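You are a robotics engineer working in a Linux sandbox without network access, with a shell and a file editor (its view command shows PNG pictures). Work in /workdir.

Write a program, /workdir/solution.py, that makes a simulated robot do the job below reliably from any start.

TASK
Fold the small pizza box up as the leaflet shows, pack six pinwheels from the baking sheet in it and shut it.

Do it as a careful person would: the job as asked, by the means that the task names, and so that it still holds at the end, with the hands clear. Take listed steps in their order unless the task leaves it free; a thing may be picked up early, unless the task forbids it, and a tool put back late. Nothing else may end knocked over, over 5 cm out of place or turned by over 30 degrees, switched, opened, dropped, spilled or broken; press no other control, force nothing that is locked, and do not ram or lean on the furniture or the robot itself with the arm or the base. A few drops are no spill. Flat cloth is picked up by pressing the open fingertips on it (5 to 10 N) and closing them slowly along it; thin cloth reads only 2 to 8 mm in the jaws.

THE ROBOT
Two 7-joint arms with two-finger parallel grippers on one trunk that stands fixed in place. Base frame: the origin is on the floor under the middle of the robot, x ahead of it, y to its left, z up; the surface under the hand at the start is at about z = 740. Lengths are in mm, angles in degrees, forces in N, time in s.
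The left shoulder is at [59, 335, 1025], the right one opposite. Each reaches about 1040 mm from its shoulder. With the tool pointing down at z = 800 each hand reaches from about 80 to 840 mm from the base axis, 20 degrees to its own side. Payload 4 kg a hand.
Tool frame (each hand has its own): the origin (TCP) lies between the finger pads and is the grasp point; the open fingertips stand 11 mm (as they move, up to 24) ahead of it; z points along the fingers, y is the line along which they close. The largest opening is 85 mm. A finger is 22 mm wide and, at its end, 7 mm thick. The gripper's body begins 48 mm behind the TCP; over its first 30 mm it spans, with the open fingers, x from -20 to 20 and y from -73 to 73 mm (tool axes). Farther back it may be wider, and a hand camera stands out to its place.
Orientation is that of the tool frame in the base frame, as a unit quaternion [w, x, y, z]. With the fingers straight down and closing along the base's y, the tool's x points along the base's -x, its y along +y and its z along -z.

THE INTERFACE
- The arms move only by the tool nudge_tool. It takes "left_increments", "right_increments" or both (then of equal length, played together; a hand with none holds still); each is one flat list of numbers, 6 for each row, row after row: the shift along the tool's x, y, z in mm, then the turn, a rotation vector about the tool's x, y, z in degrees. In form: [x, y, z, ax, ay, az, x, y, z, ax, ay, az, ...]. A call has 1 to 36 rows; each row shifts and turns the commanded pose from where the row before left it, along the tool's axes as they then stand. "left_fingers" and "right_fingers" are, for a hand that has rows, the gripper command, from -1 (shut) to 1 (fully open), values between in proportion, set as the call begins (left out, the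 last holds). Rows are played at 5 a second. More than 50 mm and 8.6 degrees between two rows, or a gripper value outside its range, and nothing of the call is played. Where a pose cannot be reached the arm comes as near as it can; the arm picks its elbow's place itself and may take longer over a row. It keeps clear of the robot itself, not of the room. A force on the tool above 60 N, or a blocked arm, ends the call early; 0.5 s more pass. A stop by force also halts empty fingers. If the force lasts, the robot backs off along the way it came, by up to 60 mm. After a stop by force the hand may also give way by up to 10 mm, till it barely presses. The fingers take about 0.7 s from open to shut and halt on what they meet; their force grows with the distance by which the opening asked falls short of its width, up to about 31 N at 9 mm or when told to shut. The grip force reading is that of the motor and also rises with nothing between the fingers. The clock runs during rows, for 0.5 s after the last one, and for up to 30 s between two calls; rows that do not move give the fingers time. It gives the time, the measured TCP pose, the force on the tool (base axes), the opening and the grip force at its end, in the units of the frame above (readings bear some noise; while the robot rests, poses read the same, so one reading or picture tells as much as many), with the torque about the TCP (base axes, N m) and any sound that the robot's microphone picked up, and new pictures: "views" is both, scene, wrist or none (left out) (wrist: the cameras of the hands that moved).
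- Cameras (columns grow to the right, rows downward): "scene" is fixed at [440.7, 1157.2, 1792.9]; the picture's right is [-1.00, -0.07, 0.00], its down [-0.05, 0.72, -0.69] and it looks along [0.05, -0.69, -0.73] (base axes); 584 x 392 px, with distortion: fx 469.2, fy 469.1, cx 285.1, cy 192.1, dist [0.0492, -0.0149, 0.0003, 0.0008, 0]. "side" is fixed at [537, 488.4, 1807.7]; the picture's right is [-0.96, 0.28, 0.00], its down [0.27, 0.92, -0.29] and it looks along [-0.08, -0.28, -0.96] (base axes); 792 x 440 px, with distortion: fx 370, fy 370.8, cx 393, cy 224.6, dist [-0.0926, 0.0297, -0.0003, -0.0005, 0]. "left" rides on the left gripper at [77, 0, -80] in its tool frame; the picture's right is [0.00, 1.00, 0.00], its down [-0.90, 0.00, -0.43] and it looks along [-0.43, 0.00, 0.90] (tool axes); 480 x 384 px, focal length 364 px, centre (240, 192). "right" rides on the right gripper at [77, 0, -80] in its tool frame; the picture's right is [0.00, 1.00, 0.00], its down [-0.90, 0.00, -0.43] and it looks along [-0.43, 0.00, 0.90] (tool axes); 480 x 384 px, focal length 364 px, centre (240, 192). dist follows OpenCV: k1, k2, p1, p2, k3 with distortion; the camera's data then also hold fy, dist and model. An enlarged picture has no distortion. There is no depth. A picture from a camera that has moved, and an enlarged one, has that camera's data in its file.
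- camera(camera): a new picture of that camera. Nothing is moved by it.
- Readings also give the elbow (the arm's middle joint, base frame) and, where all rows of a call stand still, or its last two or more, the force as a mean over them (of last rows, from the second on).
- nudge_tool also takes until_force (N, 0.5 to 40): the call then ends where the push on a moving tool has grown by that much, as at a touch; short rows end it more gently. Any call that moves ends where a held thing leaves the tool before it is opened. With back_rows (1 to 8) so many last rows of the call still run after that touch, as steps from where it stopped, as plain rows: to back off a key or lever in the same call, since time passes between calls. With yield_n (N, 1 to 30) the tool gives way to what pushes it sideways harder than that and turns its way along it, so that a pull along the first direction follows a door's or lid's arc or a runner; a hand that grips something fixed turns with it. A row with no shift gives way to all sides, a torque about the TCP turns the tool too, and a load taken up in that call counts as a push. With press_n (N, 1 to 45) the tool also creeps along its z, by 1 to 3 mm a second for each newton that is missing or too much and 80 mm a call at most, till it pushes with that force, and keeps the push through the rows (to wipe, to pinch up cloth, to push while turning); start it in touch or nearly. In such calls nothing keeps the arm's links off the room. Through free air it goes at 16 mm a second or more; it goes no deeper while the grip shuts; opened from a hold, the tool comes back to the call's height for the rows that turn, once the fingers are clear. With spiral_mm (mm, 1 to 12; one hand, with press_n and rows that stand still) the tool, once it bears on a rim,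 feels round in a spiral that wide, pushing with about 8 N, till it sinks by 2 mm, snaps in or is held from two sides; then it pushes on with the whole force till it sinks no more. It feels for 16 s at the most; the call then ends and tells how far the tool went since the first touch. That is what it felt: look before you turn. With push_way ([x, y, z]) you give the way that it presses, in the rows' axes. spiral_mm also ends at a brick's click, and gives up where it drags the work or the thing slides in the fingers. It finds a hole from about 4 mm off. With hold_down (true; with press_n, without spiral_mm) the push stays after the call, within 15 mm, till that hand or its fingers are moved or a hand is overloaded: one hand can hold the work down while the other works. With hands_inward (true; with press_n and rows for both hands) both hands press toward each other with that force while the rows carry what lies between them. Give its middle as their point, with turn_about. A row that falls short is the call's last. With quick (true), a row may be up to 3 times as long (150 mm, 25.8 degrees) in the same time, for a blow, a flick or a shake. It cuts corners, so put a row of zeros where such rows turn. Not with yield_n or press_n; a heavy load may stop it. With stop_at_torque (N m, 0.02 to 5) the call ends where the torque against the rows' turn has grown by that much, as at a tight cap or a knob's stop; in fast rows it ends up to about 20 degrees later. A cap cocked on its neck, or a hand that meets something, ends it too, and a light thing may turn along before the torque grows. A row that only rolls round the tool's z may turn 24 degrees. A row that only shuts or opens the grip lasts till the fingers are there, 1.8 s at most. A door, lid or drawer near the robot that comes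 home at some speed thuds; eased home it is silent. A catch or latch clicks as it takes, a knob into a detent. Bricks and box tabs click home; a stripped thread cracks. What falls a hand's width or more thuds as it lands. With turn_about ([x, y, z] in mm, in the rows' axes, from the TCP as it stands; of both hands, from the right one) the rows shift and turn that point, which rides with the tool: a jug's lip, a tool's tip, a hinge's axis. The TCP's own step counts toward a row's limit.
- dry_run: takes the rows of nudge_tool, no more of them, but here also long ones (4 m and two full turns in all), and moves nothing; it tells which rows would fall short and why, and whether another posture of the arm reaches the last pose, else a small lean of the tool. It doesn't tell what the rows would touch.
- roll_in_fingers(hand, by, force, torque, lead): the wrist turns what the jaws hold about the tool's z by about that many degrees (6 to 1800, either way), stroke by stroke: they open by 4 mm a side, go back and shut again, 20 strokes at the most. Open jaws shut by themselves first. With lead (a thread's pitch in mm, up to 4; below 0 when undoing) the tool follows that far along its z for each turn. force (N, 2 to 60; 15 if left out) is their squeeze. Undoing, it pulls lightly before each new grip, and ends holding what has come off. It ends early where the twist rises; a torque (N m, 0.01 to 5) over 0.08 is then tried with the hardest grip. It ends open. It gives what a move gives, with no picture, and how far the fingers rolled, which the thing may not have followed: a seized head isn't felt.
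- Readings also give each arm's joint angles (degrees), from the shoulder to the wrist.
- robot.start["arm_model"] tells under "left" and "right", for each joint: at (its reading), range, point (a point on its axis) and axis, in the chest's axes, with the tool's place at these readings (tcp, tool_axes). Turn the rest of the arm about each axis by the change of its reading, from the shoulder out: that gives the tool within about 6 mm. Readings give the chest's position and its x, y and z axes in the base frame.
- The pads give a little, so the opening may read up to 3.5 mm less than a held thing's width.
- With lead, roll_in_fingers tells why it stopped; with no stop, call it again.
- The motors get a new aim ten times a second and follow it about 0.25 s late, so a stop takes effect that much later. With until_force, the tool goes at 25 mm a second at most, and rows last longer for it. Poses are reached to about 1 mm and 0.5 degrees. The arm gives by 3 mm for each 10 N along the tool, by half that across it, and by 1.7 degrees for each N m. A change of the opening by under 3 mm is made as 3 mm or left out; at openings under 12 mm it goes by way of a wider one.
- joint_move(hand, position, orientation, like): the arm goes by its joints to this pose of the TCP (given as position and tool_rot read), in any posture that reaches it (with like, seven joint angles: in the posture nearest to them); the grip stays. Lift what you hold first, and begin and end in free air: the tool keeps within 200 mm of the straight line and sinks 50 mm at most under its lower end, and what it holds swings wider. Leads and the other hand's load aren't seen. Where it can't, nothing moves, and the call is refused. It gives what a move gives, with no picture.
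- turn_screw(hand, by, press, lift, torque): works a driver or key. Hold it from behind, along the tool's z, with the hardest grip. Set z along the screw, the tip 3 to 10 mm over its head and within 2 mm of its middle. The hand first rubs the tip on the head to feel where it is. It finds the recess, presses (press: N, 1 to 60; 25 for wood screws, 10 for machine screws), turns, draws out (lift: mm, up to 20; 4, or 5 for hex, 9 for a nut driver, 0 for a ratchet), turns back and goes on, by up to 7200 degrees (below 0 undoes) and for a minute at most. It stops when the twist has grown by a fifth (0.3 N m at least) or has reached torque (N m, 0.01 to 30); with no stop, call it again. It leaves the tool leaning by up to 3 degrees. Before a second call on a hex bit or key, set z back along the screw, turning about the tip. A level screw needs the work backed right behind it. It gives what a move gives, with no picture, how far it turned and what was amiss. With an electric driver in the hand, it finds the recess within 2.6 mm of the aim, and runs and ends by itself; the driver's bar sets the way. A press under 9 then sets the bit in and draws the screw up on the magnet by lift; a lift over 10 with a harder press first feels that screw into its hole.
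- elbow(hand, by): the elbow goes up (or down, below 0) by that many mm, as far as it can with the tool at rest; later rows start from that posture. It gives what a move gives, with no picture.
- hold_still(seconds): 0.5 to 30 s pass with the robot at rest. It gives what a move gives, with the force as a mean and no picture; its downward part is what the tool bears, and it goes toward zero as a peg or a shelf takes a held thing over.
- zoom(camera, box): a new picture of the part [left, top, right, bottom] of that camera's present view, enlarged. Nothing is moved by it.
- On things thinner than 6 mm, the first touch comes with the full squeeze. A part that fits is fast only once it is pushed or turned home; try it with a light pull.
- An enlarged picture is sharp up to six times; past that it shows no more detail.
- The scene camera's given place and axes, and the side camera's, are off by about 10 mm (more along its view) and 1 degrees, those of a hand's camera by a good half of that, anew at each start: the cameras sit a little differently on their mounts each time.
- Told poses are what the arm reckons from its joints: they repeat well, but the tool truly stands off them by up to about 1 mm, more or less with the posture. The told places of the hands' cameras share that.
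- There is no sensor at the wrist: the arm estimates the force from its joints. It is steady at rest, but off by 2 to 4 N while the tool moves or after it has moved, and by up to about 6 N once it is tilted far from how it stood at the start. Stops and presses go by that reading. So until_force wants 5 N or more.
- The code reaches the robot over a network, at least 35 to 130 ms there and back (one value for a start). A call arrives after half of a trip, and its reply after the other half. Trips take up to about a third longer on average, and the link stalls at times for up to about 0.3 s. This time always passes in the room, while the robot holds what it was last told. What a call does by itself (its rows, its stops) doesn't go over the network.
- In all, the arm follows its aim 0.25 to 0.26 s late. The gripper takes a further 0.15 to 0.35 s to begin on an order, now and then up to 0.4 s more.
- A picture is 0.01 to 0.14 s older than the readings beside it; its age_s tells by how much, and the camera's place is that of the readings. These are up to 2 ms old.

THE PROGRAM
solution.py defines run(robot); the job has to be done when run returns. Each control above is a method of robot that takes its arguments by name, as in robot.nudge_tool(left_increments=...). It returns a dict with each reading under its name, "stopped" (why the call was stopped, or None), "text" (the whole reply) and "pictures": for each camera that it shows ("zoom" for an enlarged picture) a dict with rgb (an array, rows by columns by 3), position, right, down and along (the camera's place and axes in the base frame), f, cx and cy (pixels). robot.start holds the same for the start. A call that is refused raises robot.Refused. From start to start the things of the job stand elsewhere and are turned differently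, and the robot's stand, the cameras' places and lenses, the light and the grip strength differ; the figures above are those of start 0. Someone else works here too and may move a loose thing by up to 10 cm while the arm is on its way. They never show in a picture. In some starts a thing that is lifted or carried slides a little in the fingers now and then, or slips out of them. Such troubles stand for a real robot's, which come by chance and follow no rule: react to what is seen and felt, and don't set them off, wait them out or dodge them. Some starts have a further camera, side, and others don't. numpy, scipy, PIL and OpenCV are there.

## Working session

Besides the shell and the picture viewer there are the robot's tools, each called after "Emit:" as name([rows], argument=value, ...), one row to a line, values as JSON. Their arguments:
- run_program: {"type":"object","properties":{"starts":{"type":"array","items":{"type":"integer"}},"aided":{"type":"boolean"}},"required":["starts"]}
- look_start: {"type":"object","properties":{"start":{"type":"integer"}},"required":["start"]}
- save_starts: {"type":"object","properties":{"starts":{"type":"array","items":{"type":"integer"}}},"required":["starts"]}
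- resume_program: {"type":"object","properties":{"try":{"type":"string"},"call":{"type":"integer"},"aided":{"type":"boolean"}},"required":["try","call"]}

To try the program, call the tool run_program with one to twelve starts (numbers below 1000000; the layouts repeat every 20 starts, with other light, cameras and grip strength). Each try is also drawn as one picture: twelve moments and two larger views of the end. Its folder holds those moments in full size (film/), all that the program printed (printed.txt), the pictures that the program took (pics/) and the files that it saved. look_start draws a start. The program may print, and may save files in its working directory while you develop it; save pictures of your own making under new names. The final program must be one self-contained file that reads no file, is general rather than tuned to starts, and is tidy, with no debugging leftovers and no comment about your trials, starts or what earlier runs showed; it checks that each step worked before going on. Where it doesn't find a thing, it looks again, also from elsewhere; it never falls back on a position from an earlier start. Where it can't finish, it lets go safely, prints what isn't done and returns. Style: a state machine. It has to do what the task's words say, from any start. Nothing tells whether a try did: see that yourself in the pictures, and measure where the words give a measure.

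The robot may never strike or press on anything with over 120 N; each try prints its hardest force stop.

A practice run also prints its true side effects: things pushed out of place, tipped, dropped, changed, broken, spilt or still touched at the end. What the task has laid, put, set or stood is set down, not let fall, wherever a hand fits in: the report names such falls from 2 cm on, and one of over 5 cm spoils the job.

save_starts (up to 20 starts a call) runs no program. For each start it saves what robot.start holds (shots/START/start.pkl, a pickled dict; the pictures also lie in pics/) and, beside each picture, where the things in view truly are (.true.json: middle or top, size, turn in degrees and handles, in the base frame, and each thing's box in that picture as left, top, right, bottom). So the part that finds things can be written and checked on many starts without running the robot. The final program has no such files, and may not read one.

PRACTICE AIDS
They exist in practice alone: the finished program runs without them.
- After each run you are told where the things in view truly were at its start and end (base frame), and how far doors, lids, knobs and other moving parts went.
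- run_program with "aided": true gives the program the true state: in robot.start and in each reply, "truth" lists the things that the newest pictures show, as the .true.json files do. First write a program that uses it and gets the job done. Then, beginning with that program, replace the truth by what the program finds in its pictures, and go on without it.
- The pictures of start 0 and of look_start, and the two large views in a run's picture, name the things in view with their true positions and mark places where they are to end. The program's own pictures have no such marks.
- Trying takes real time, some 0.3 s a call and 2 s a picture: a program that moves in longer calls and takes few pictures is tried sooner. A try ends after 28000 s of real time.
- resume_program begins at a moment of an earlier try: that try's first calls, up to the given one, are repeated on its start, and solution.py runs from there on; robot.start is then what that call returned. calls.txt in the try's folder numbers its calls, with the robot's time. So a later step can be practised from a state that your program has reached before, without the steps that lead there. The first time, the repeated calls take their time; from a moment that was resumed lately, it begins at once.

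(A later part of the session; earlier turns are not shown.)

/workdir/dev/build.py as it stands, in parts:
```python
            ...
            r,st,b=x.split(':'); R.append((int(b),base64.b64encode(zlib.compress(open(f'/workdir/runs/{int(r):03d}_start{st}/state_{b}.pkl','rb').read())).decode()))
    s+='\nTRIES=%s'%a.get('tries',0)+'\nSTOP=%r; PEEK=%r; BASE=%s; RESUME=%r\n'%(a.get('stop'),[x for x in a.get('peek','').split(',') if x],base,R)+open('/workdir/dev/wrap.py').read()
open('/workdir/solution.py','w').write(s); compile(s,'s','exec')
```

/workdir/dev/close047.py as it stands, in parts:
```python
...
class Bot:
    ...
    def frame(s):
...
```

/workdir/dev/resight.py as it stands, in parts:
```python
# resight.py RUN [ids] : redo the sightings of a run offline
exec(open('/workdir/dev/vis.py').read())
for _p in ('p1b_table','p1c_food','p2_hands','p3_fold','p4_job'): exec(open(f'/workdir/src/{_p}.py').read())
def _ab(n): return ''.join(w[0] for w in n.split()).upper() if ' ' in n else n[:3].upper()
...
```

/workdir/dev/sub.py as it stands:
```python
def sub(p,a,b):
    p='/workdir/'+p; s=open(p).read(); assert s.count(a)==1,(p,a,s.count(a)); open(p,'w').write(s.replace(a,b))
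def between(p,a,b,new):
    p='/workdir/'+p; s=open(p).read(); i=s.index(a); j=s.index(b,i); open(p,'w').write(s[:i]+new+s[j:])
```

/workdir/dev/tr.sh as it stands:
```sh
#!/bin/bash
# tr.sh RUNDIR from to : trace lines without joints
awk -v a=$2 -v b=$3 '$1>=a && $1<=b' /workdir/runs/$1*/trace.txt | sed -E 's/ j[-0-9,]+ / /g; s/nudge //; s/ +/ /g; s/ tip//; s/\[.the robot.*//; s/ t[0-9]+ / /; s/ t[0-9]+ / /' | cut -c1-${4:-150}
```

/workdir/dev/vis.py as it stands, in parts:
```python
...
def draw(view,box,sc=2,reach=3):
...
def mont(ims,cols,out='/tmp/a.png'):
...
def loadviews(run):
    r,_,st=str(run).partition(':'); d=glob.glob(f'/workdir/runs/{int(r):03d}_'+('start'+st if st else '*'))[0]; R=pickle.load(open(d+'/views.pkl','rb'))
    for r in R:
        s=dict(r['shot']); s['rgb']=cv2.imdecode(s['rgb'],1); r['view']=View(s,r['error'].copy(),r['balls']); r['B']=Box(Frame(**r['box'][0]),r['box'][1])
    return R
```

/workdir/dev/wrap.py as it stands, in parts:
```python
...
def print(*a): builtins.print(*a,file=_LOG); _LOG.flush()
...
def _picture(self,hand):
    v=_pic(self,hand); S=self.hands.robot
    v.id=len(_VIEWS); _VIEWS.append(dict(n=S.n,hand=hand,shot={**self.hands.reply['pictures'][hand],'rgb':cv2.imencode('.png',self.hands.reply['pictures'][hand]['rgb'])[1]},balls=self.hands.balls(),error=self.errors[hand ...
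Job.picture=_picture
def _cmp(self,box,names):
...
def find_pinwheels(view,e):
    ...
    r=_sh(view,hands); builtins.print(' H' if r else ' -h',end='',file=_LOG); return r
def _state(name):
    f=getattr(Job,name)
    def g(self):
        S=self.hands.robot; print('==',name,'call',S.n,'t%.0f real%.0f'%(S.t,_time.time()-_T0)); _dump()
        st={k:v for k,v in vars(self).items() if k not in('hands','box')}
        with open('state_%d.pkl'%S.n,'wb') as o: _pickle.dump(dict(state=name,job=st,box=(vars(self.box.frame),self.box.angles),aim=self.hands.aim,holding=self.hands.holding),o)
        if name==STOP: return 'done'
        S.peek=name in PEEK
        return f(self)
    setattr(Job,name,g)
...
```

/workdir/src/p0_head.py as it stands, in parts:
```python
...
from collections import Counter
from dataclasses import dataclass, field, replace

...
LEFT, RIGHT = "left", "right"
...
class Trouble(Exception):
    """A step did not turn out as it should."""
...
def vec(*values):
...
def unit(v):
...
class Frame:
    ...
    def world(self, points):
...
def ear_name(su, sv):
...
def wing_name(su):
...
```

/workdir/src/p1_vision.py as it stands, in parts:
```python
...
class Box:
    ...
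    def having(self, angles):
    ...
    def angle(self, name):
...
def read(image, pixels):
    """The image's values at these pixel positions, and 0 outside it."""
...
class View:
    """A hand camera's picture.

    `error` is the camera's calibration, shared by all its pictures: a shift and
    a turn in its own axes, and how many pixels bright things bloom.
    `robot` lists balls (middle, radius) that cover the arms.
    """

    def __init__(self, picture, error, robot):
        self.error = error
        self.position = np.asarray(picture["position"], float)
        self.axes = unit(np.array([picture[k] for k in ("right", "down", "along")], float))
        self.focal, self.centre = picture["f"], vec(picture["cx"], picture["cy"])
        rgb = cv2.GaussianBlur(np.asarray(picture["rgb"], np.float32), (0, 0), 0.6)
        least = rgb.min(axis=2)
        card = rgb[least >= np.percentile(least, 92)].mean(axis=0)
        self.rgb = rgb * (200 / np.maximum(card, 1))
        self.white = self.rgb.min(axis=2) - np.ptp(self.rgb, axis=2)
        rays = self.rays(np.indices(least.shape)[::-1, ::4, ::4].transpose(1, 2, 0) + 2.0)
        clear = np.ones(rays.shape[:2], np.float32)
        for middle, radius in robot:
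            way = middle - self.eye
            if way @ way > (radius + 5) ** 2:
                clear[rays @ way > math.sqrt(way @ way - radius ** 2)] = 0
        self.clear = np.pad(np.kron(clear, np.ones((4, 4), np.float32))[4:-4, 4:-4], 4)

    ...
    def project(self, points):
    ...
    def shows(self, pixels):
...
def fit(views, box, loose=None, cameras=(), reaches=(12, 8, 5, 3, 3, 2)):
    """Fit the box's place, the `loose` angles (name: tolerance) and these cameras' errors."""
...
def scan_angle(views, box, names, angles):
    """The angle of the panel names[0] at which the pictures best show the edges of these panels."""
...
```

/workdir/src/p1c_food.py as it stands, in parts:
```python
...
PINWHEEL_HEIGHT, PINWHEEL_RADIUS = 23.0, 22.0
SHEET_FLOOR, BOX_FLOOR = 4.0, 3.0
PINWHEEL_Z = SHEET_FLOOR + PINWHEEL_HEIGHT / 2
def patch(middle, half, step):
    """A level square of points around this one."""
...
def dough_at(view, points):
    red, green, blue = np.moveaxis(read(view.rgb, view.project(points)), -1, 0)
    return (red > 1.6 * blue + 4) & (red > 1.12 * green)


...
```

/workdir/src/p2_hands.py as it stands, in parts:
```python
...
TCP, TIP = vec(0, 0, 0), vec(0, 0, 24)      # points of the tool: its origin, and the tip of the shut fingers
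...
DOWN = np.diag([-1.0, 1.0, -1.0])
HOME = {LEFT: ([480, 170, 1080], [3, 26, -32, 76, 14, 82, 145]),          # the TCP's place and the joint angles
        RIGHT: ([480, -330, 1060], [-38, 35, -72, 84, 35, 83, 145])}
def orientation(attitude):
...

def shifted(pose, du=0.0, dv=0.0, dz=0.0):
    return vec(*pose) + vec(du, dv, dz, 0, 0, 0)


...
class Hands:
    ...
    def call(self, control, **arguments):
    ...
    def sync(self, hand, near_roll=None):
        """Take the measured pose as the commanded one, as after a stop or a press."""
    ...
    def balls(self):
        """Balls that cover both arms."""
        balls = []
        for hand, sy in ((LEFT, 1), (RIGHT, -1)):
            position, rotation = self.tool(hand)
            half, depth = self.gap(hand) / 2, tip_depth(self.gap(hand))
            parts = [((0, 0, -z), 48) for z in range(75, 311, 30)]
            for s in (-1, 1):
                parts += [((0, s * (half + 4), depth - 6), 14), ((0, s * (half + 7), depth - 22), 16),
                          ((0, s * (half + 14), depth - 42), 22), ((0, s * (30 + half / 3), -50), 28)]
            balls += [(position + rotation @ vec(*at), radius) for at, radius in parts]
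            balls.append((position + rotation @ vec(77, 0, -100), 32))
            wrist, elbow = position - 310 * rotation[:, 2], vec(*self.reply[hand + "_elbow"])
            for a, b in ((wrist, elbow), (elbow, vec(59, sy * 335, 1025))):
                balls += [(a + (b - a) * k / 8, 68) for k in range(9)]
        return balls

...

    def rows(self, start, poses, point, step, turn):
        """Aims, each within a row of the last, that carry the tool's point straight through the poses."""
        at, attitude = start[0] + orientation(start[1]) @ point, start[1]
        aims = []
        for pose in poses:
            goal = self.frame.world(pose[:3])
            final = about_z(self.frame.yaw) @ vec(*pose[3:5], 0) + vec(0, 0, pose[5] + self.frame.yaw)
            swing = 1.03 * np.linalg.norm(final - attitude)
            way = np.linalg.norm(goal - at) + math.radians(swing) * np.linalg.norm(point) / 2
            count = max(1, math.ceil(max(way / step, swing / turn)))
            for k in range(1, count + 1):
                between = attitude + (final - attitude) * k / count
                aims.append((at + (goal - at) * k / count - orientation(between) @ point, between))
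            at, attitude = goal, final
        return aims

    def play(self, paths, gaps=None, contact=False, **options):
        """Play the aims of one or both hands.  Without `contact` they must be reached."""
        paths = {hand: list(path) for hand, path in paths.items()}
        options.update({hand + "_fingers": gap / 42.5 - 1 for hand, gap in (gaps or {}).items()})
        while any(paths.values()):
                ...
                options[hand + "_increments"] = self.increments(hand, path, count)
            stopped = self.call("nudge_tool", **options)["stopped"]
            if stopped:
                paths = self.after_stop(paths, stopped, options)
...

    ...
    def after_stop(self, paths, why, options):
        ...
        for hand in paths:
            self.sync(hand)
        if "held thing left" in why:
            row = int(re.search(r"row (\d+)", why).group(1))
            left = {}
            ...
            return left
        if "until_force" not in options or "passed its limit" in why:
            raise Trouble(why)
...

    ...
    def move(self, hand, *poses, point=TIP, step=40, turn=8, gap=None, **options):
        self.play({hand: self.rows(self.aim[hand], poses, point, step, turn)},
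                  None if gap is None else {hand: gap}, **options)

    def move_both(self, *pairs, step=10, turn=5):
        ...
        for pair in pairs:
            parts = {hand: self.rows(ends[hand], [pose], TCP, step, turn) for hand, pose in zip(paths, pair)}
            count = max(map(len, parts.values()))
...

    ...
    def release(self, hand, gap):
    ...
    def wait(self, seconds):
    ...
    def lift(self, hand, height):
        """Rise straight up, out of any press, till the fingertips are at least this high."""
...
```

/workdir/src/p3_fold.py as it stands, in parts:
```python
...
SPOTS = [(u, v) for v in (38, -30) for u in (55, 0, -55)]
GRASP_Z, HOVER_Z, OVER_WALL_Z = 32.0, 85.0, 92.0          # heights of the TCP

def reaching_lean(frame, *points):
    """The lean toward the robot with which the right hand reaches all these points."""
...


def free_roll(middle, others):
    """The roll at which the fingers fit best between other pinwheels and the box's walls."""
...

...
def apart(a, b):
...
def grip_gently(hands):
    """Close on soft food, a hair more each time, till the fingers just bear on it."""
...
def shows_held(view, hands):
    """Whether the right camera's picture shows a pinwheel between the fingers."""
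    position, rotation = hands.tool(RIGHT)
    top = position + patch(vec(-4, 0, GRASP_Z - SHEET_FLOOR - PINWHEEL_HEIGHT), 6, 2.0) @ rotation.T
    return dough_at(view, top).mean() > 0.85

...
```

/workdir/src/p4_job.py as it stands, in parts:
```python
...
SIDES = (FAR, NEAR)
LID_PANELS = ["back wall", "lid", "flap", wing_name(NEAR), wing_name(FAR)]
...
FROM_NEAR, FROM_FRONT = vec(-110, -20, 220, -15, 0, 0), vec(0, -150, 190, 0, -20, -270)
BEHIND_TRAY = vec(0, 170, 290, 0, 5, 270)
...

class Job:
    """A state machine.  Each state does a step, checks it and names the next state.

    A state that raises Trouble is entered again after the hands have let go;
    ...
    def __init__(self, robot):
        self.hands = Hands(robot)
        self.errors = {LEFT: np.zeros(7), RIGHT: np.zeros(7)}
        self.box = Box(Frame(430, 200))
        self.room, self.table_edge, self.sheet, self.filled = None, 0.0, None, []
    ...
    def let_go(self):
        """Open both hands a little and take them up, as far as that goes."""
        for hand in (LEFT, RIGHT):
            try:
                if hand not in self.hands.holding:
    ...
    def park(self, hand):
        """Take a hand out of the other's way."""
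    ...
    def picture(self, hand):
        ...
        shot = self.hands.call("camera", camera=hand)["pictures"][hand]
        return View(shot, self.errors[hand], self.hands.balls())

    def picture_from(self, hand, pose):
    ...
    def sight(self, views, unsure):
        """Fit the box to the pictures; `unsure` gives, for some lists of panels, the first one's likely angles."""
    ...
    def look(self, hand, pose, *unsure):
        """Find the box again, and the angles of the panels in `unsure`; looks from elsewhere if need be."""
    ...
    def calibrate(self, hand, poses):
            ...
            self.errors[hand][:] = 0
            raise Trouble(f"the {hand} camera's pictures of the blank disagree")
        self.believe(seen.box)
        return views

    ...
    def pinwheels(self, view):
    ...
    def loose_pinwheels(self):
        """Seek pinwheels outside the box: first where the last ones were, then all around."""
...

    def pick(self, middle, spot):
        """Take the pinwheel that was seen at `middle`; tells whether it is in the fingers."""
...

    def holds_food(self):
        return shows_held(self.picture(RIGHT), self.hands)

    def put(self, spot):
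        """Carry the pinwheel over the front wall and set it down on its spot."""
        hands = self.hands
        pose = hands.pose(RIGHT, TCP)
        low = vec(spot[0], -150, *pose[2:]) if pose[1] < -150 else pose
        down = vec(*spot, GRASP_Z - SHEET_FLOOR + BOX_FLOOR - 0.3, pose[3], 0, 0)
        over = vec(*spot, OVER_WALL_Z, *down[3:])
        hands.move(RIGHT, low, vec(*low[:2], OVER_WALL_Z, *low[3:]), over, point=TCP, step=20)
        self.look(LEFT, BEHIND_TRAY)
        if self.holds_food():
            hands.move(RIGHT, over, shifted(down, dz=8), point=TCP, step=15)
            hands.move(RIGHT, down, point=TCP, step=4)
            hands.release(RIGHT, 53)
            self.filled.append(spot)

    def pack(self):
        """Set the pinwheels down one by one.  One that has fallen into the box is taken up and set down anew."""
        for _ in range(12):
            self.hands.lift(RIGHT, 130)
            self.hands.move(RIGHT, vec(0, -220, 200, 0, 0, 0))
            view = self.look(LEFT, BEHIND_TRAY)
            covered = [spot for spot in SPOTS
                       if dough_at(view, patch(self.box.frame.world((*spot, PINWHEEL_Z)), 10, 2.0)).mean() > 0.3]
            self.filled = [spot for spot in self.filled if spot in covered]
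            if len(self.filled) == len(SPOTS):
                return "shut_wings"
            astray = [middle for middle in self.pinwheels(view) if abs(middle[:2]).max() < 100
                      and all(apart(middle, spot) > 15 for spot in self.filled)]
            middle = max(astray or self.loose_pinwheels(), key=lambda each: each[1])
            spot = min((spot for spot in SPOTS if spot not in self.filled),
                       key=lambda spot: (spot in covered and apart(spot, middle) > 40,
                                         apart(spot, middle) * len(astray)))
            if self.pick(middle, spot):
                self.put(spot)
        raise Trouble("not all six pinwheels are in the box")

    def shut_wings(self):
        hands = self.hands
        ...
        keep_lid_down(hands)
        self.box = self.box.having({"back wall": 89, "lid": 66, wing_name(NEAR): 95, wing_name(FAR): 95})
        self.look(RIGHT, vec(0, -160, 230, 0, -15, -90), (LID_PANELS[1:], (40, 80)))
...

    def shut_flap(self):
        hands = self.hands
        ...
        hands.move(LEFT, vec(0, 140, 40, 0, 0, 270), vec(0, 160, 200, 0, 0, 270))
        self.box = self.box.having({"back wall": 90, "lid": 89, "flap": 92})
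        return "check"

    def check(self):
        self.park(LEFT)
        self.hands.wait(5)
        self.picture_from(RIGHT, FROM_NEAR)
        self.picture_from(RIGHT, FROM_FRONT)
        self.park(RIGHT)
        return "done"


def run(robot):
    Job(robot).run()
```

View /tmp/a.png

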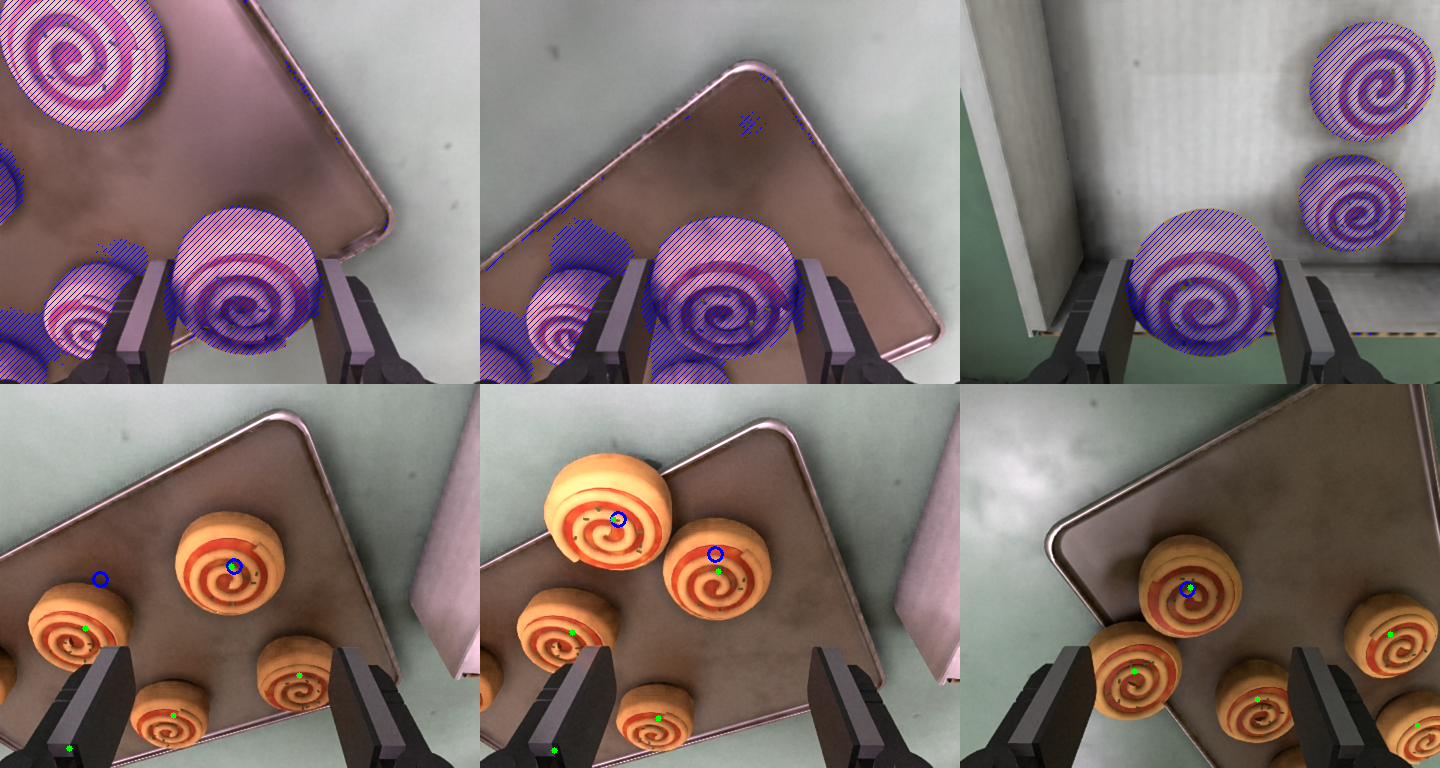

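```bash
cd /workdir && cat > /tmp/t.py <<'E'
exec(open('/workdir/dev/vis.py').read())
exec(open('/workdir/src/p1c_food.py').read())
np.set_printoptions(precision=2,suppress=True,linewidth=170)
for run in ('67:0','67:6','67:12','53'):
    R=loadviews(run); R0=R if run!='53' else loadviews(51)
    def raw(r): return cv2.GaussianBlur(cv2.imdecode(r['shot']['rgb'],1).astype(np.float32),(0,0),0.6)
    def card(r):
        a=raw(r); l=a.min(2); return a[l>=np.percentile(l,92)].mean(0)
    C=np.array([card(r) for r in R0[:36] if r['hand']=='right']); c=C[:3].mean(0); print(run,'card',c.round(),'ratio sd',(C/C[:,1:2]).std(0),'bright',C[:,1].min().round(),C[:,1].max().round())
    D=[];S=[];G=[]
    for r in R[(40 if run!='53' else 0):][:45]:
        if r['hand']!='right' or not r['P']: continue
        v=r['view']; a=raw(r)*(200/c)
        P=[np.array(p['centre'],float) for p in r['P'] if p['centre'][1]<0 and p['centre'][2]<757]
        for p in P:
            g=patch(p,28,1.5); d=np.linalg.norm(g-p,axis=2); px=v.project(g); ok=v.shows(px); col=read(a,px)
            do=np.min([np.linalg.norm((g-q)[...,:2],axis=2) for q in P],axis=0)
            D.append(col[ok&(d<18)]); S.append(col[ok&(do>31)&(d<40)])
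    for n,X in (('dough',np.concatenate(D)),('sheet',np.concatenate(S))):
        q=[1,5,50,95,99]; print(' ',n,'r/b',np.percentile(X[:,0]/(X[:,2]+2),q),'r/g',np.percentile(X[:,0]/(X[:,1]+2),q),'r-b',np.percentile(X[:,0]-X[:,2],q).round())
E
python3 /tmp/t.py; dev/tr.sh 067_start2 165 178 140
```

```text
67:0 card [194. 194. 186.] ratio sd [0. 0. 0.] bright 178.0 208.0
  dough r/b [2.07 2.18 2.61 5.15 6.36] r/g [1.25 1.28 1.38 2.36 2.67] r-b [ 43.  53.  78. 105. 115.]
  sheet r/b [0.99 1.12 1.35 2.36 3.94] r/g [0.83 1.   1.05 1.31 1.73] r-b [  1.  11.  18.  52. 102.]
67:6 card [202. 195. 181.] ratio sd [0. 0. 0.] bright 171.0 210.0
  dough r/b [2.08 2.16 2.39 4.39 5.14] r/g [1.25 1.26 1.37 2.12 2.45] r-b [ 63.  71.  92. 121. 125.]
  sheet r/b [0.92 0.93 1.26 1.44 1.8 ] r/g [0.78 0.79 1.04 1.09 1.19] r-b [-7. -5. 16. 22. 28.]
67:12 card [244. 240. 222.] ratio sd [0. 0. 0.] bright 203.0 247.0
  dough r/b [2.05 2.11 2.45 4.04 4.63] r/g [1.23 1.25 1.4  2.17 2.46] r-b [ 62.  71.  89. 108. 118.]
  sheet r/b [0.92 0.97 1.27 1.46 2.28] r/g [0.78 0.8  1.04 1.11 1.28] r-b [-6. -0. 16. 22. 30.]
53 card [231. 229. 209.] ratio sd [0. 0. 0.] bright 184.0 253.0
  dough r/b [1.93 2.1  2.41 3.69 4.17] r/g [1.19 1.25 1.39 2.   2.3 ] r-b [ 53.  69.  96. 115. 127.]
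  sheet r/b [0.94 0.95 1.25 1.42 1.68] r/g [0.79 0.81 1.04 1.09 1.14] r-b [-4. -3. 18. 23. 27.]
165 r -20.7 -107.3 251.7 F -1 1 2 g85.3 f0 e3 box 562,164,741 y7 FS=82 NS=84 NBE=-3 NFE=80 
166 r -20.7 -107.3 251.7 F -1 1 1 g85.3 f0 e3 box 562,164,741 y7 FS=82 NS=84 NBE=-3 NFE=80 
167 camer box 562,164,741 y7 FS=82 NS=84 NBE=-3 NFE=80 
168 r 107.6 -133.7 125.3 F 0 -1 1 g0.0 f26 e22 box 562,164,741 y7 FS=82 NS=84 NBE=-3 NFE=80 ['right hand out of reach, approached as far as 
169 l 20.6 22.3 44.2 F 1 1 2 g0.0 f19 e25 box 556,164,742 y7 FS=82 NS=84 NBE=-3 NFE=80 
170 l 20.5 22.5 279.0 F -0 1 1 g0.0 f19 e1 box 556,164,742 y7 FS=82 NFE=80 NS=84 
171 r 107.0 -134.0 124.6 F -2 -1 1 g20.2 f0 e22 box 556,164,742 y7 FS=82 NFE=80 NS=84 
172 r 105.7 -134.3 141.1 F -1 -1 1 g20.2 f0 e139 box 556,164,742 y7 FS=82 NFE=80 NS=84 ['right hand out of reach, approached as far as the a
173 r -19.7 -330.2 120.3 F -1 -0 1 g20.2 f0 e140 box 556,164,742 y7 NFE=80 FS=82 
174 l 20.4 22.3 280.1 F -0 1 2 g20.2 f0 e0 box 556,164,742 y7 NFE=80 FS=82 
175 r -20.4 -330.7 120.7 F -0 -0 1 g40.0 f0 e139 box 556,164,742 y7 NFE=80 FS=82 
176 r -20.2 -331.2 280.6 F -1 -1 1 g40.0 f0 e1 box 556,164,742 y7 FS=82 NS=84 NBE=-3 NFE=80 
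177 l 20.5 22.3 280.2 F -0 1 1 g40.0 f0 e0 box 556,164,742 y7 FS=82 NS=84 NBE=-3 NFE=80 
178 r -20.2 -331.4 280.2 F -1 -1 1 g60.1 f0 e1 box 556,164,742 y7 FS=82 NS=84 NBE=-3 NFE=80 
```

```bash
cd /workdir && grep -h "out of reach" runs/05*/trace.txt runs/06*/trace.txt | sed -E "s/ j[-0-9,]+ .*\[/ [/" | cut -c1-260 | head -5; grep -c "out of reach" runs/06[37]*/trace.txt; cat runs/06[37]*/trace.txt | grep -o "\['.*" | sed -E 's/[0-9.]+/N/g' | cut -c1-110 | sort | uniq -c | sort -rn | head; cat dev/reach.py | head -60
```

```text
35 nudge t60 r tip 485.1 -167.9 33.7 F -2 0 2 g54.2 f0 e12  box 402,193,741 y-13 t0  ['right hand out of reach, approached as far as the arm can: row 6 (row 6: joint 7 at its end (1 is at the shoulder); short by 3.0 mm and 7.0 degrees)']
36 nudge t61 r tip 484.8 -167.3 1.0 F -2 -1 7 g51.5 f0 e1  box 402,193,741 y-13 t0  ['right hand out of reach, approached as far as the arm can: row 3 (row 3: joint 7 at its end (1 is at the shoulder); short by 7.0 mm and 1.0 degrees)']
39 nudge t66 r tip 484.4 -167.3 1.4 F -3 -0 -1 g53.4 f0 e4  box 402,193,741 y-13 t0  ['right hand out of reach, approached as far as the arm can: row 1 (row 1: joint 7 at its end (1 is at the shoulder); short by 4.0 mm and 7.0 degrees)']
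43 nudge t72 r tip 483.9 -167.2 1.4 F -2 0 -1 g54.2 f0 e12  box 402,193,741 y-13 t0  ['right hand out of reach, approached as far as the arm can: row 1 (row 1: joint 7 at its end (1 is at the shoulder); short by 4.0 mm and 7.0 degrees)']
45 nudge t76 r tip 484.2 -167.3 2.5 F -1 -0 -1 g41.3 f2 e11  box 402,193,741 y-13 t0  ['right hand out of reach, approached as far as the arm can: row 1 (row 1: joint 7 at its end (1 is at the shoulder); short by 4.0 mm and 7.0 degrees)']
runs/063_start0/trace.txt:0
runs/063_start12/trace.txt:0
runs/063_start15/trace.txt:0
runs/063_start2/trace.txt:0
runs/067_start0/trace.txt:0
runs/067_start12/trace.txt:0
runs/067_start2/trace.txt:2
runs/067_start6/trace.txt:0
     15 ['heard: thud']
      6 ['stopped in row N (left hand): the held thing left the tool; the commanded pose is now the measured one']
      4 ['stopped in row N (right hand): the held thing left the tool; the commanded pose is now the measured one']
      3 ['heard: click, click']
      2 ['right hand out of reach, approached as far as the arm can: row N (row N: joint N at its end (N is at the sho
import sys; sys.path.insert(0,'/workdir/dev')
for _p in ('p0_head','p1_vision','p2_hands','p3_fold'): exec(open(f'/workdir/src/{_p}.py').read())
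import kin
class Rec(Hands):
    def __init__(s):
        s.frame=Frame(); s.aim={LEFT:(vec(0,100,1050),vec(0,0,180)),RIGHT:(vec(0,-200,1050),vec(0,0,0))}; s.log=[]; s.tag=''; s.holding=set(); s.reply={'stopped':'x'}
    def play(s,paths,gaps=None,contact=False,**o):
        for h,p in paths.items():
            if h not in s.new: s.log+=[(s.tag,h,q,a) for q,a in p[::3]+p[-1:]]
            s.new.discard(h); s.aim[h]=p[-1]
    def call(s,*a,**k): pass
    def sync(s,*a): pass
    def gap(s,h): return 9
    def force(s,h): return vec(0,0,0)
    def measured(s,h,p=TIP): return s.pose(h,p)[:3]
    def touch(s,h,point=TIP,depth=0): return 0
    def T(s,t): s.tag=t; s.new={LEFT,RIGHT}
H=Rec()
H.T('hold R'); H.hold_down(RIGHT,vec(-40,-40,3,-10,-30,-20),40)
H.T('far side'); scoop(H,LEFT,(146,-10),(1,0),270,16,28); overfold(H,LEFT,(96.5,-10),(1,0),49.6,270,152,(8,15),1)
H.T('hold L'); H.hold_down(LEFT,vec(30,20,3,10,30,270),40)
H.T('near side'); scoop(H,RIGHT,(-146,0),(-1,0),-90,16,28); overfold(H,RIGHT,(-96.5,0),(-1,0),49.6,-90,152,(-8,-15),1)
for su in(-1,1): H.T('ear%d'%su); fold_ear(H,RIGHT,su,-1,(0,-5,-90),84,138,1)
H.T('front'); scoop(H,RIGHT,(12,-204),(0,-1),0,15,36); raise_front_wall(H); roll_inner_wall(H); seat_tabs(H)
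for su in(-1,1): H.T('bear%d'%su); fold_ear(H,LEFT,su,1,(10*(su<0),8,270),88,150,1)
H.T('tip'); pinch_front(H,LEFT,180); tip_tray(H,60)
n1=len(H.log)
for su in(-1,1): H.T('wing%d'%su); fold_wing(H,su,29)
H.T('flap'); fold_flap(H,29)
H.T('raise'); H.move(LEFT,astride_corner(1,29,(0,55),250,30,32),point=TCP); H.move(LEFT,astride_corner(1,29,(0,55),158,30,32),*[astride_corner(1,D,(8*(D-30)/70,min(55,90-D+(D-30)*.28)),158,22) for D in range(30,95,4)],point=TCP)
H.T('R in'); H.move(RIGHT,astride_corner(-1,94,(-8,-14),250,25,12),point=TCP); H.move(RIGHT,astride_corner(-1,94,(-8,-14),158),point=TCP)
SH={h:kin.ARM[h].pt[1] for h in(LEFT,RIGHT)}
def margin(log,fr):
    out={}
    for tag,h,q,a in log:
        R=about_z(fr.yaw)@orientation(a); p=fr.world(q-vec(0,0,740)); w=p-309.5*R[:,2]; S=vec(59,335 if h==LEFT else -335,1025)
        d=np.linalg.norm(w-S); m=min(728-d,d-250)
        if m>0:
            n=(w-S)/d; x=(421**2-314**2+d*d)/(2*d); r=math.sqrt(max(421**2-x*x,0)); e1=unit(UP-n*n[2]); e2=np.cross(n,e1)
            ps=np.radians(np.arange(-120,121,10)); E=S+x*n+r*(np.cos(ps)[:,None]*e1+np.sin(ps)[:,None]*e2)
            ok=(E[:,2]>880)&(E[:,1]*np.sign(S[1])>120)|(abs(ps)<.1)
            q6=np.degrees(np.arccos(np.clip(unit(w-E)@R[:,2],-1,1)))[ok].min(); m=min(m,(115-q6)*4)
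        out[tag]=min(out.get(tag,999),m)
    return out
if __name__=='__main__':
  for name,log,ys in(('blank',H.log[:n1],range(50,351,50)),('tray',H.log[n1:],range(0,251,50))):
    print(name)
    for x in (380,420,460,500,560):
        row=[]
        for y in ys:
            o=margin(log,Frame(x,y,0)); k=min(o,key=o.get); row.append('%4d %-9s'%(o[k],k))
        print(x,'|'.join(row))
  for fr in (Frame(460,178,0),Frame(430,260,0),Frame(430,260,15),Frame(430,260,-15)): print(fr,{k:int(v) for k,v in margin(H.log[:n1],fr).items()})
  for fr in (Frame(460,118,0),Frame(430,190,0),Frame(430,190,15),Frame(430,190,-15)): print(fr,{k:int(v) for k,v in margin(H.log[n1:],fr).items()})
```

```bash
cd /workdir && tail -5 runs/067_start12/log.txt | cut -c1-140; cat > /tmp/t.py <<'E'
exec(open('/workdir/dev/vis.py').read())
R=loadviews('67:12'); print(len(R)); ims=[]
E={'near back ear':90,'far back ear':90,'near wing':92,'far wing':92}
for i,A in ((115,{'lid':64}),(116,{'back wall':90,'lid':90,'flap':92}),(117,{'back wall':90,'lid':90,'flap':92})):
    r=R[i]; s=fit([r['view']],r['B'].having({**E,**A}),{'lid':8.0},reaches=(8,5,3,3,2)); print(i,round(s.share,2),round(s.spread,2),s.box.frame,s.box.angle('lid'),{k:round(float(v),1) for k,v in s.panel_shares.items()},{k:t['now'] for k,t in r['T'].items() if k in('lid','back wall')})
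    ims.append(draw(r['view'],s.box,1,3))
mont(ims,3)
E
python3 /tmp/t.py
```

```text
== shut_flap call 693 t1100 real1485
  stop 704 stopped in row 3 (right hand): the held thing left the tool; the commanded pose is now the measured one
== check call 716 t1146 real1552
The box is folded, packed with six pinwheels and shut.
end call 725 t1166 real1566
118
115 0.99 0.33 Frame(x=np.float64(421.72063877884085), y=np.float64(116.91449348490285), yaw=np.float64(5.512843859417037), z=740.0) 63.2079326195651 {'front wall': 1.0, 'lid': 1.0, 'flap': 1.0, 'near side': 1.0, 'near wing': 1.0, 'far side': 1.0, 'far wing': 1.0} {'lid': 63.2, 'back wall': 89.3}
116 0.74 0.25 Frame(x=np.float64(421.85166480520996), y=np.float64(115.88559012882916), yaw=np.float64(5.394014676699236), z=740.0) 89.78094534167103 {'front wall': 1.0, 'wall top': 1.0, 'back wall': 1.0, 'lid': 1.0, 'near side': 1.0, 'near back ear': 0.0, 'far side': 0.0, 'far back ear': 0.0} {'lid': 91.7}
117 0.62 0.36 Frame(x=np.float64(421.41998308913077), y=np.float64(116.82172293866147), yaw=np.float64(5.2552585922782855), z=740.0) 90.04748366250526 {'front wall': 1.0, 'lid': 1.0, 'near side': 0.1, 'near back ear': 0.0, 'far side': 0.6, 'far back ear': 0.0} {'lid': 91.7}
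```

View /tmp/a.png

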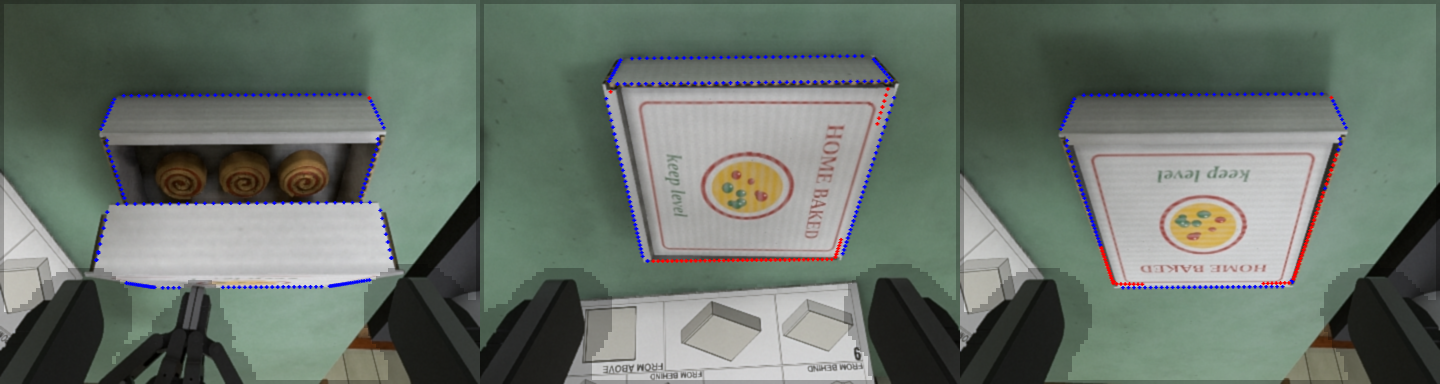

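```bash
cd /workdir && python3 - <<'E'
exec(open('/workdir/dev/sub.py').read())
# white balance
sub('src/p1_vision.py','''    `robot` lists balls (middle, radius) that cover the arms.
    """

    def __init__(self, picture, error, robot):''','''    `robot` lists balls (middle, radius) that cover the arms.
    `tint` is the colour in which this camera shows white; if it is not known
    yet, the brightest part of the picture is taken for white card.
    """

    def __init__(self, picture, error, robot, tint=None):''')
sub('src/p1_vision.py','''        card = rgb[least >= np.percentile(least, 92)].mean(axis=0)
        self.rgb = rgb * (200 / np.maximum(card, 1))
''','''        brightest = np.maximum(rgb[least >= np.percentile(least, 92)].mean(axis=0), 1)
        self.tint = brightest / brightest.mean() if tint is None else tint
        self.rgb = rgb * (200 / brightest.mean() / self.tint)
''')
sub('src/p4_job.py','''        self.errors = {LEFT: np.zeros(7), RIGHT: np.zeros(7)}
''','''        self.errors, self.tints = {LEFT: np.zeros(7), RIGHT: np.zeros(7)}, {}
''')
sub('src/p4_job.py','self.hands.balls())','self.hands.balls(), self.tints.get(hand))')
sub('src/p4_job.py','''disagree")
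''','''disagree")
        self.tints[hand] = np.median([view.tint for view in views], axis=0)
''')
sub('src/p1c_food.py','(red > 1.6 * blue + 4) & (red > 1.12 * green)','(red > 1.8 * blue + 4) & (red > 1.17 * green)')
# reach
sub('src/p2_hands.py','''HOME = {''','''SHOULDER = {LEFT: vec(59, 335, 1025), RIGHT: vec(59, -335, 1025)}
WRIST, ARM_LENGTH = vec(0, 0, -310), 722.0  # the wrist as a point of the tool, and its reach from the shoulder
HOME = {''')
sub('src/p2_hands.py','''def shifted(pose''','''def within_reach(hand, place, attitude, point):
    """The attitude, leant toward the shoulder as far as is needed to bring the tool's point to this place."""
    for _ in range(30):
        way = SHOULDER[hand] - place - orientation(attitude) @ (WRIST - point)
        if np.linalg.norm(way) <= ARM_LENGTH:
            break
        attitude = attitude + vec(*unit(way[:2]), 0)
    return attitude


def shifted(pose''')
sub('src/p2_hands.py','''        for hand, sy in ((LEFT, 1), (RIGHT, -1)):
            position''','''        for hand in (LEFT, RIGHT):
            position''')
sub('src/p2_hands.py','position - 310 * rotation[:, 2], vec','position + rotation @ WRIST, vec')
sub('src/p2_hands.py','(elbow, vec(59, sy * 335, 1025))','(elbow, SHOULDER[hand])')
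sub('src/p2_hands.py','def rows(self, start,','def rows(self, hand, start,')
sub('src/p2_hands.py','''vec(0, 0, pose[5] + self.frame.yaw)
''','''vec(0, 0, pose[5] + self.frame.yaw)
            final = within_reach(hand, goal, final, point)
''')
sub('src/p2_hands.py','self.rows(self.aim[hand],','self.rows(hand, self.aim[hand],')
sub('src/p2_hands.py','self.rows(ends[hand],','self.rows(hand, ends[hand],')
sub('src/p2_hands.py','''            stopped = self.call("nudge_tool", **options)["stopped"]
            if stopped:''','''            reply = self.call("nudge_tool", **options)
            stopped = reply["stopped"] or ("out of reach" in reply["text"] and "a pose was out of reach")
            if stopped:''')
sub('src/p2_hands.py','''> 15:
                raise''','''> 15:
                self.sync(hand)
                raise''')
sub('src/p2_hands.py','''if "until_force" not in options or "passed its limit" in why:''','''if "until_force" not in options or "passed its limit" in why or "out of reach" in why:''')
between('src/p3_fold.py','def reaching_lean','def free_roll','')
sub('src/p3_fold.py','''vec(-4, 0, GRASP_Z - SHEET_FLOOR - PINWHEEL_HEIGHT), 6, 2.0) @ rotation.T
    return dough_at(view, top).mean() > 0.85''','''vec(-2, 0, GRASP_Z - SHEET_FLOOR - PINWHEEL_HEIGHT), 4, 2.0) @ rotation.T
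    return dough_at(view, top).mean() > 0.5''')
between('src/p4_job.py','    def pick(self','    def shut_wings','''    def holds_food(self):
        return shows_held(self.picture(RIGHT), self.hands)

    def open_low(self, pose):
        """Open the fingers just over pinwheel height: they seem empty, but nothing must fall if they are not."""
        self.hands.move(RIGHT, shifted(pose, dz=17), point=TCP, step=15)
        self.hands.release(RIGHT, 53)

    def pick(self, middle, others):
        """Take the pinwheel that was seen at `middle`; tells whether it is in the fingers."""
        hands, roll = self.hands, free_roll(middle, others)
        for _ in range(3):
            hands.move(RIGHT, vec(*middle[:2], HOVER_Z + 25 * (middle[1] > -170), 0, 0, roll), point=TCP, gap=62)
            aimed, seen = middle, self.pinwheels(self.picture(RIGHT))
            middle = min(seen, key=lambda each: apart(each, aimed), default=None)
            if middle is None or apart(middle, aimed) > 30:
                return False
            if apart(middle, aimed) < 10:
                break
        grasp = vec(*middle[:2], GRASP_Z, 0, 0, roll)
        hands.move(RIGHT, shifted(grasp, dz=30), grasp, point=TCP, step=15)
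        grip_gently(hands)
        hands.move(RIGHT, shifted(grasp, dz=32), point=TCP, step=10)
        if self.holds_food():
            return True
        self.open_low(grasp)
        return False

    def put(self, spot):
        """Carry the pinwheel over the front wall and set it down on its spot."""
        hands = self.hands
        pose = hands.pose(RIGHT, TCP)
        low = vec(spot[0], -150, pose[2], 0, 0, pose[5]) if pose[1] < -150 else pose
        down = vec(*spot, GRASP_Z - SHEET_FLOOR + BOX_FLOOR - 0.3, 0, 0, 0)
        over = vec(*spot, OVER_WALL_Z, 0, 0, 0)
        hands.move(RIGHT, low, vec(*low[:2], OVER_WALL_Z, *low[3:]), over, point=TCP, step=20)
        with suppress(Trouble):
            self.look(LEFT, BEHIND_TRAY)
        hands.move(RIGHT, over, shifted(down, dz=32), point=TCP, step=15)
        if self.holds_food():
            hands.move(RIGHT, shifted(down, dz=8), down, point=TCP, step=6)
            hands.release(RIGHT, 53)
            self.filled.append(spot)
        else:
            self.open_low(down)

    def pack(self):
        """Set the pinwheels down one by one.  One that has fallen into the box is taken up and set down anew."""
        for _ in range(12):
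            self.hands.lift(RIGHT, 130)
            self.hands.move(RIGHT, vec(0, -220, 200, 0, 0, 0))
            view = self.look(LEFT, BEHIND_TRAY)
            covered = [spot for spot in SPOTS
                       if dough_at(view, patch(self.box.frame.world((*spot, PINWHEEL_Z)), 10, 2.0)).mean() > 0.3]
            self.filled = [spot for spot in self.filled if spot in covered]
            if len(self.filled) == len(SPOTS):
                return "shut_wings"
            astray = [middle for middle in self.pinwheels(view) if abs(middle[:2]).max() < 100
                      and all(apart(middle, spot) > 15 for spot in self.filled)]
            *others, middle = sorted(astray or self.loose_pinwheels(), key=lambda each: each[1])
            spot = min((spot for spot in SPOTS if spot not in self.filled),
                       key=lambda spot: (spot in covered and apart(spot, middle) > 40,
                                         apart(spot, middle) * len(astray)))
            if self.pick(middle, others + self.filled):
                self.put(spot)
        raise Trouble("not all six pinwheels are in the box")

''')
sub('src/p0_head.py','from dataclasses','from contextlib import suppress\nfrom dataclasses')
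between('src/p4_job.py','''        self.box = self.box.having({"back wall": 89, "lid": 66''','    def shut_flap','''        self.box = self.box.having(HALF_SHUT)
        self.look(RIGHT, FROM_FRONT, (LID_PANELS[1:], (40, 80)), *[([wing_name(su)], (60, 100)) for su in SIDES])
        if min(self.box.angle(wing_name(su)) for su in SIDES) < 83:
            raise Trouble("a wing is outside the box")
        return "shut_flap"

''')
between('src/p4_job.py','''        self.box = self.box.having({"back wall": 90, "lid": 89''','def run(robot)','''        return "check"

    def check(self):
        """With the hands off, see that the lid stays down."""
        self.park(LEFT)
        self.hands.wait(5)
        views = [self.picture_from(RIGHT, pose) for pose in (FROM_NEAR, FROM_FRONT)]
        seen = self.sight_shut(views)
        self.park(RIGHT)
        if seen.share < 0.5 or seen.box.angle("lid") < 87:
            raise Trouble("the lid is ajar")
        return "done"

    def sight_shut(self, views):
        box = fit(views, self.box.having(SHUT), reaches=(12, 8, 5)).box
        box = box.having({"lid": scan_angle(views, box, LID_PANELS[1:], np.arange(40, 93, 2.0))})
        return fit(views, box, {"lid": 3.0}, reaches=(5, 3, 2))


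''')
sub('src/p4_job.py','''

class Job:''','''HALF_SHUT = {"back wall": 89.5, "lid": 64.0, **{wing_name(su): 90.0 for su in SIDES},
             **{ear_name(su, 1): 90.0 for su in SIDES}}
SHUT = {**HALF_SHUT, "lid": 90.0, "flap": 92.0}


class Job:''')
sub('dev/wrap.py',"error=self.errors[hand].copy(),","error=self.errors[hand].copy(),tint=self.tints.get(hand),")
sub('dev/vis.py',"r['balls']);","r['balls'],r.get('tint'));")
sub('dev/wrap.py',"def _state(name):","""_ss=Job.sight_shut
def _s2(self,views):
    r=_ss(self,views); print(' v%d shut %.2f'%(views[-1].id,r.share),_cmp(self,r.box,['lid'])); return r
Job.sight_shut=_s2
def _state(name):""")
E
cat > /tmp/t.py <<'E'
exec(open('/workdir/dev/vis.py').read())
for _p in ('p1b_table','p1c_food','p2_hands','p3_fold','p4_job'): exec(open(f'/workdir/src/{_p}.py').read())
R=loadviews('67:12'); J=Job.__new__(Job); J.box=R[115]['B'].having(HALF_SHUT)
s=J.sight([R[115]['view']],[(LID_PANELS[1:], (40, 80)), *[([wing_name(su)], (60, 100)) for su in SIDES]]); print(s.share,{k:round(float(s.box.angle(k))) for k in LID_PANELS})
J.box=s.box; s=J.sight_shut([R[116]['view'],R[117]['view']]); print(s.share,s.box.angle('lid'))
s=J.sight_shut([R[115]['view']]); print(s.share,s.box.angle('lid'))
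for run in ('67:0','67:6','67:12'):
    R=loadviews(run); T={h:np.median([r['view'].tint for r in R if r['hand']==h][1:4],axis=0) for h in(LEFT,RIGHT)}; e=[];held=[]
    for r in R[39:75]:
        s=dict(r['shot']); s['rgb']=cv2.imdecode(s['rgb'],1); v=View(s,r['error'],r['balls'],T[r['hand']])
        if r['hand']!='right': continue
        R3=np.column_stack([np.cross(v.axes[0],0.43*0*v.axes[0]+(-0.43*v.axes[1]+0.9*v.axes[2])),v.axes[0],unit(-0.43*v.axes[1]+0.9*v.axes[2])]); pos=v.position-R3@vec(77,0,-80)
        if pos[2]<812 or 828<pos[2]<836: held.append(round(float(dough_at(v,pos+patch(vec(-2,0,5),4,2.0)@R3.T).mean()),1))
        else: e+=[int(min(np.linalg.norm(m[:2]-p['centre'][:2]) for p in r['P'])) for m in find_pinwheels(v,200)]
    print(run,e,held)
E
python3 /tmp/t.py
```

```text
0.9899497487437185 {'back wall': 88, 'lid': 65, 'flap': 64, 'near wing': 86, 'far wing': 88}
0.6627218934911243 90.05884572157483
0.8829268292682927 62.98321689492043
67:0 [2, 1, 2, 0, 0, 6, 0, 5, 1, 1, 7, 0, 0, 0, 0, 0, 0, 0, 0, 3, 0, 0, 0, 1, 0, 1, 1, 2, 2, 1, 2, 1, 0, 0, 0, 0, 2, 1, 1, 2, 2, 0, 2, 3, 5, 1, 0, 0, 2, 0, 0, 0, 1, 2, 1, 1, 2, 3, 4, 1, 0, 0, 0, 0, 2, 0, 1, 2, 1, 2, 0, 2] [0.9]
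67:6 [0, 1, 1, 1, 1, 1, 2, 2, 2, 1, 1, 2, 1, 0, 1, 1, 2, 2, 1, 0, 1, 4, 2, 1, 1, 1, 1, 2, 2, 1, 1, 2, 12, 2, 1, 2, 2, 1, 1] [1.0, 1.0, 1.0, 1.0, 1.0, 1.0, 1.0, 1.0, 1.0, 1.0, 1.0]
67:12 [0, 0, 0, 1, 1, 1, 3, 1, 1, 1, 1, 0, 0, 2, 2, 1, 0, 1, 1, 0, 1, 1, 0, 0, 0, 1, 2, 1, 0, 0, 0, 1, 1, 0, 1, 2] [1.0, 1.0, 1.0, 1.0, 1.0, 1.0, 1.0, 1.0, 1.0, 1.0, 1.0]
```

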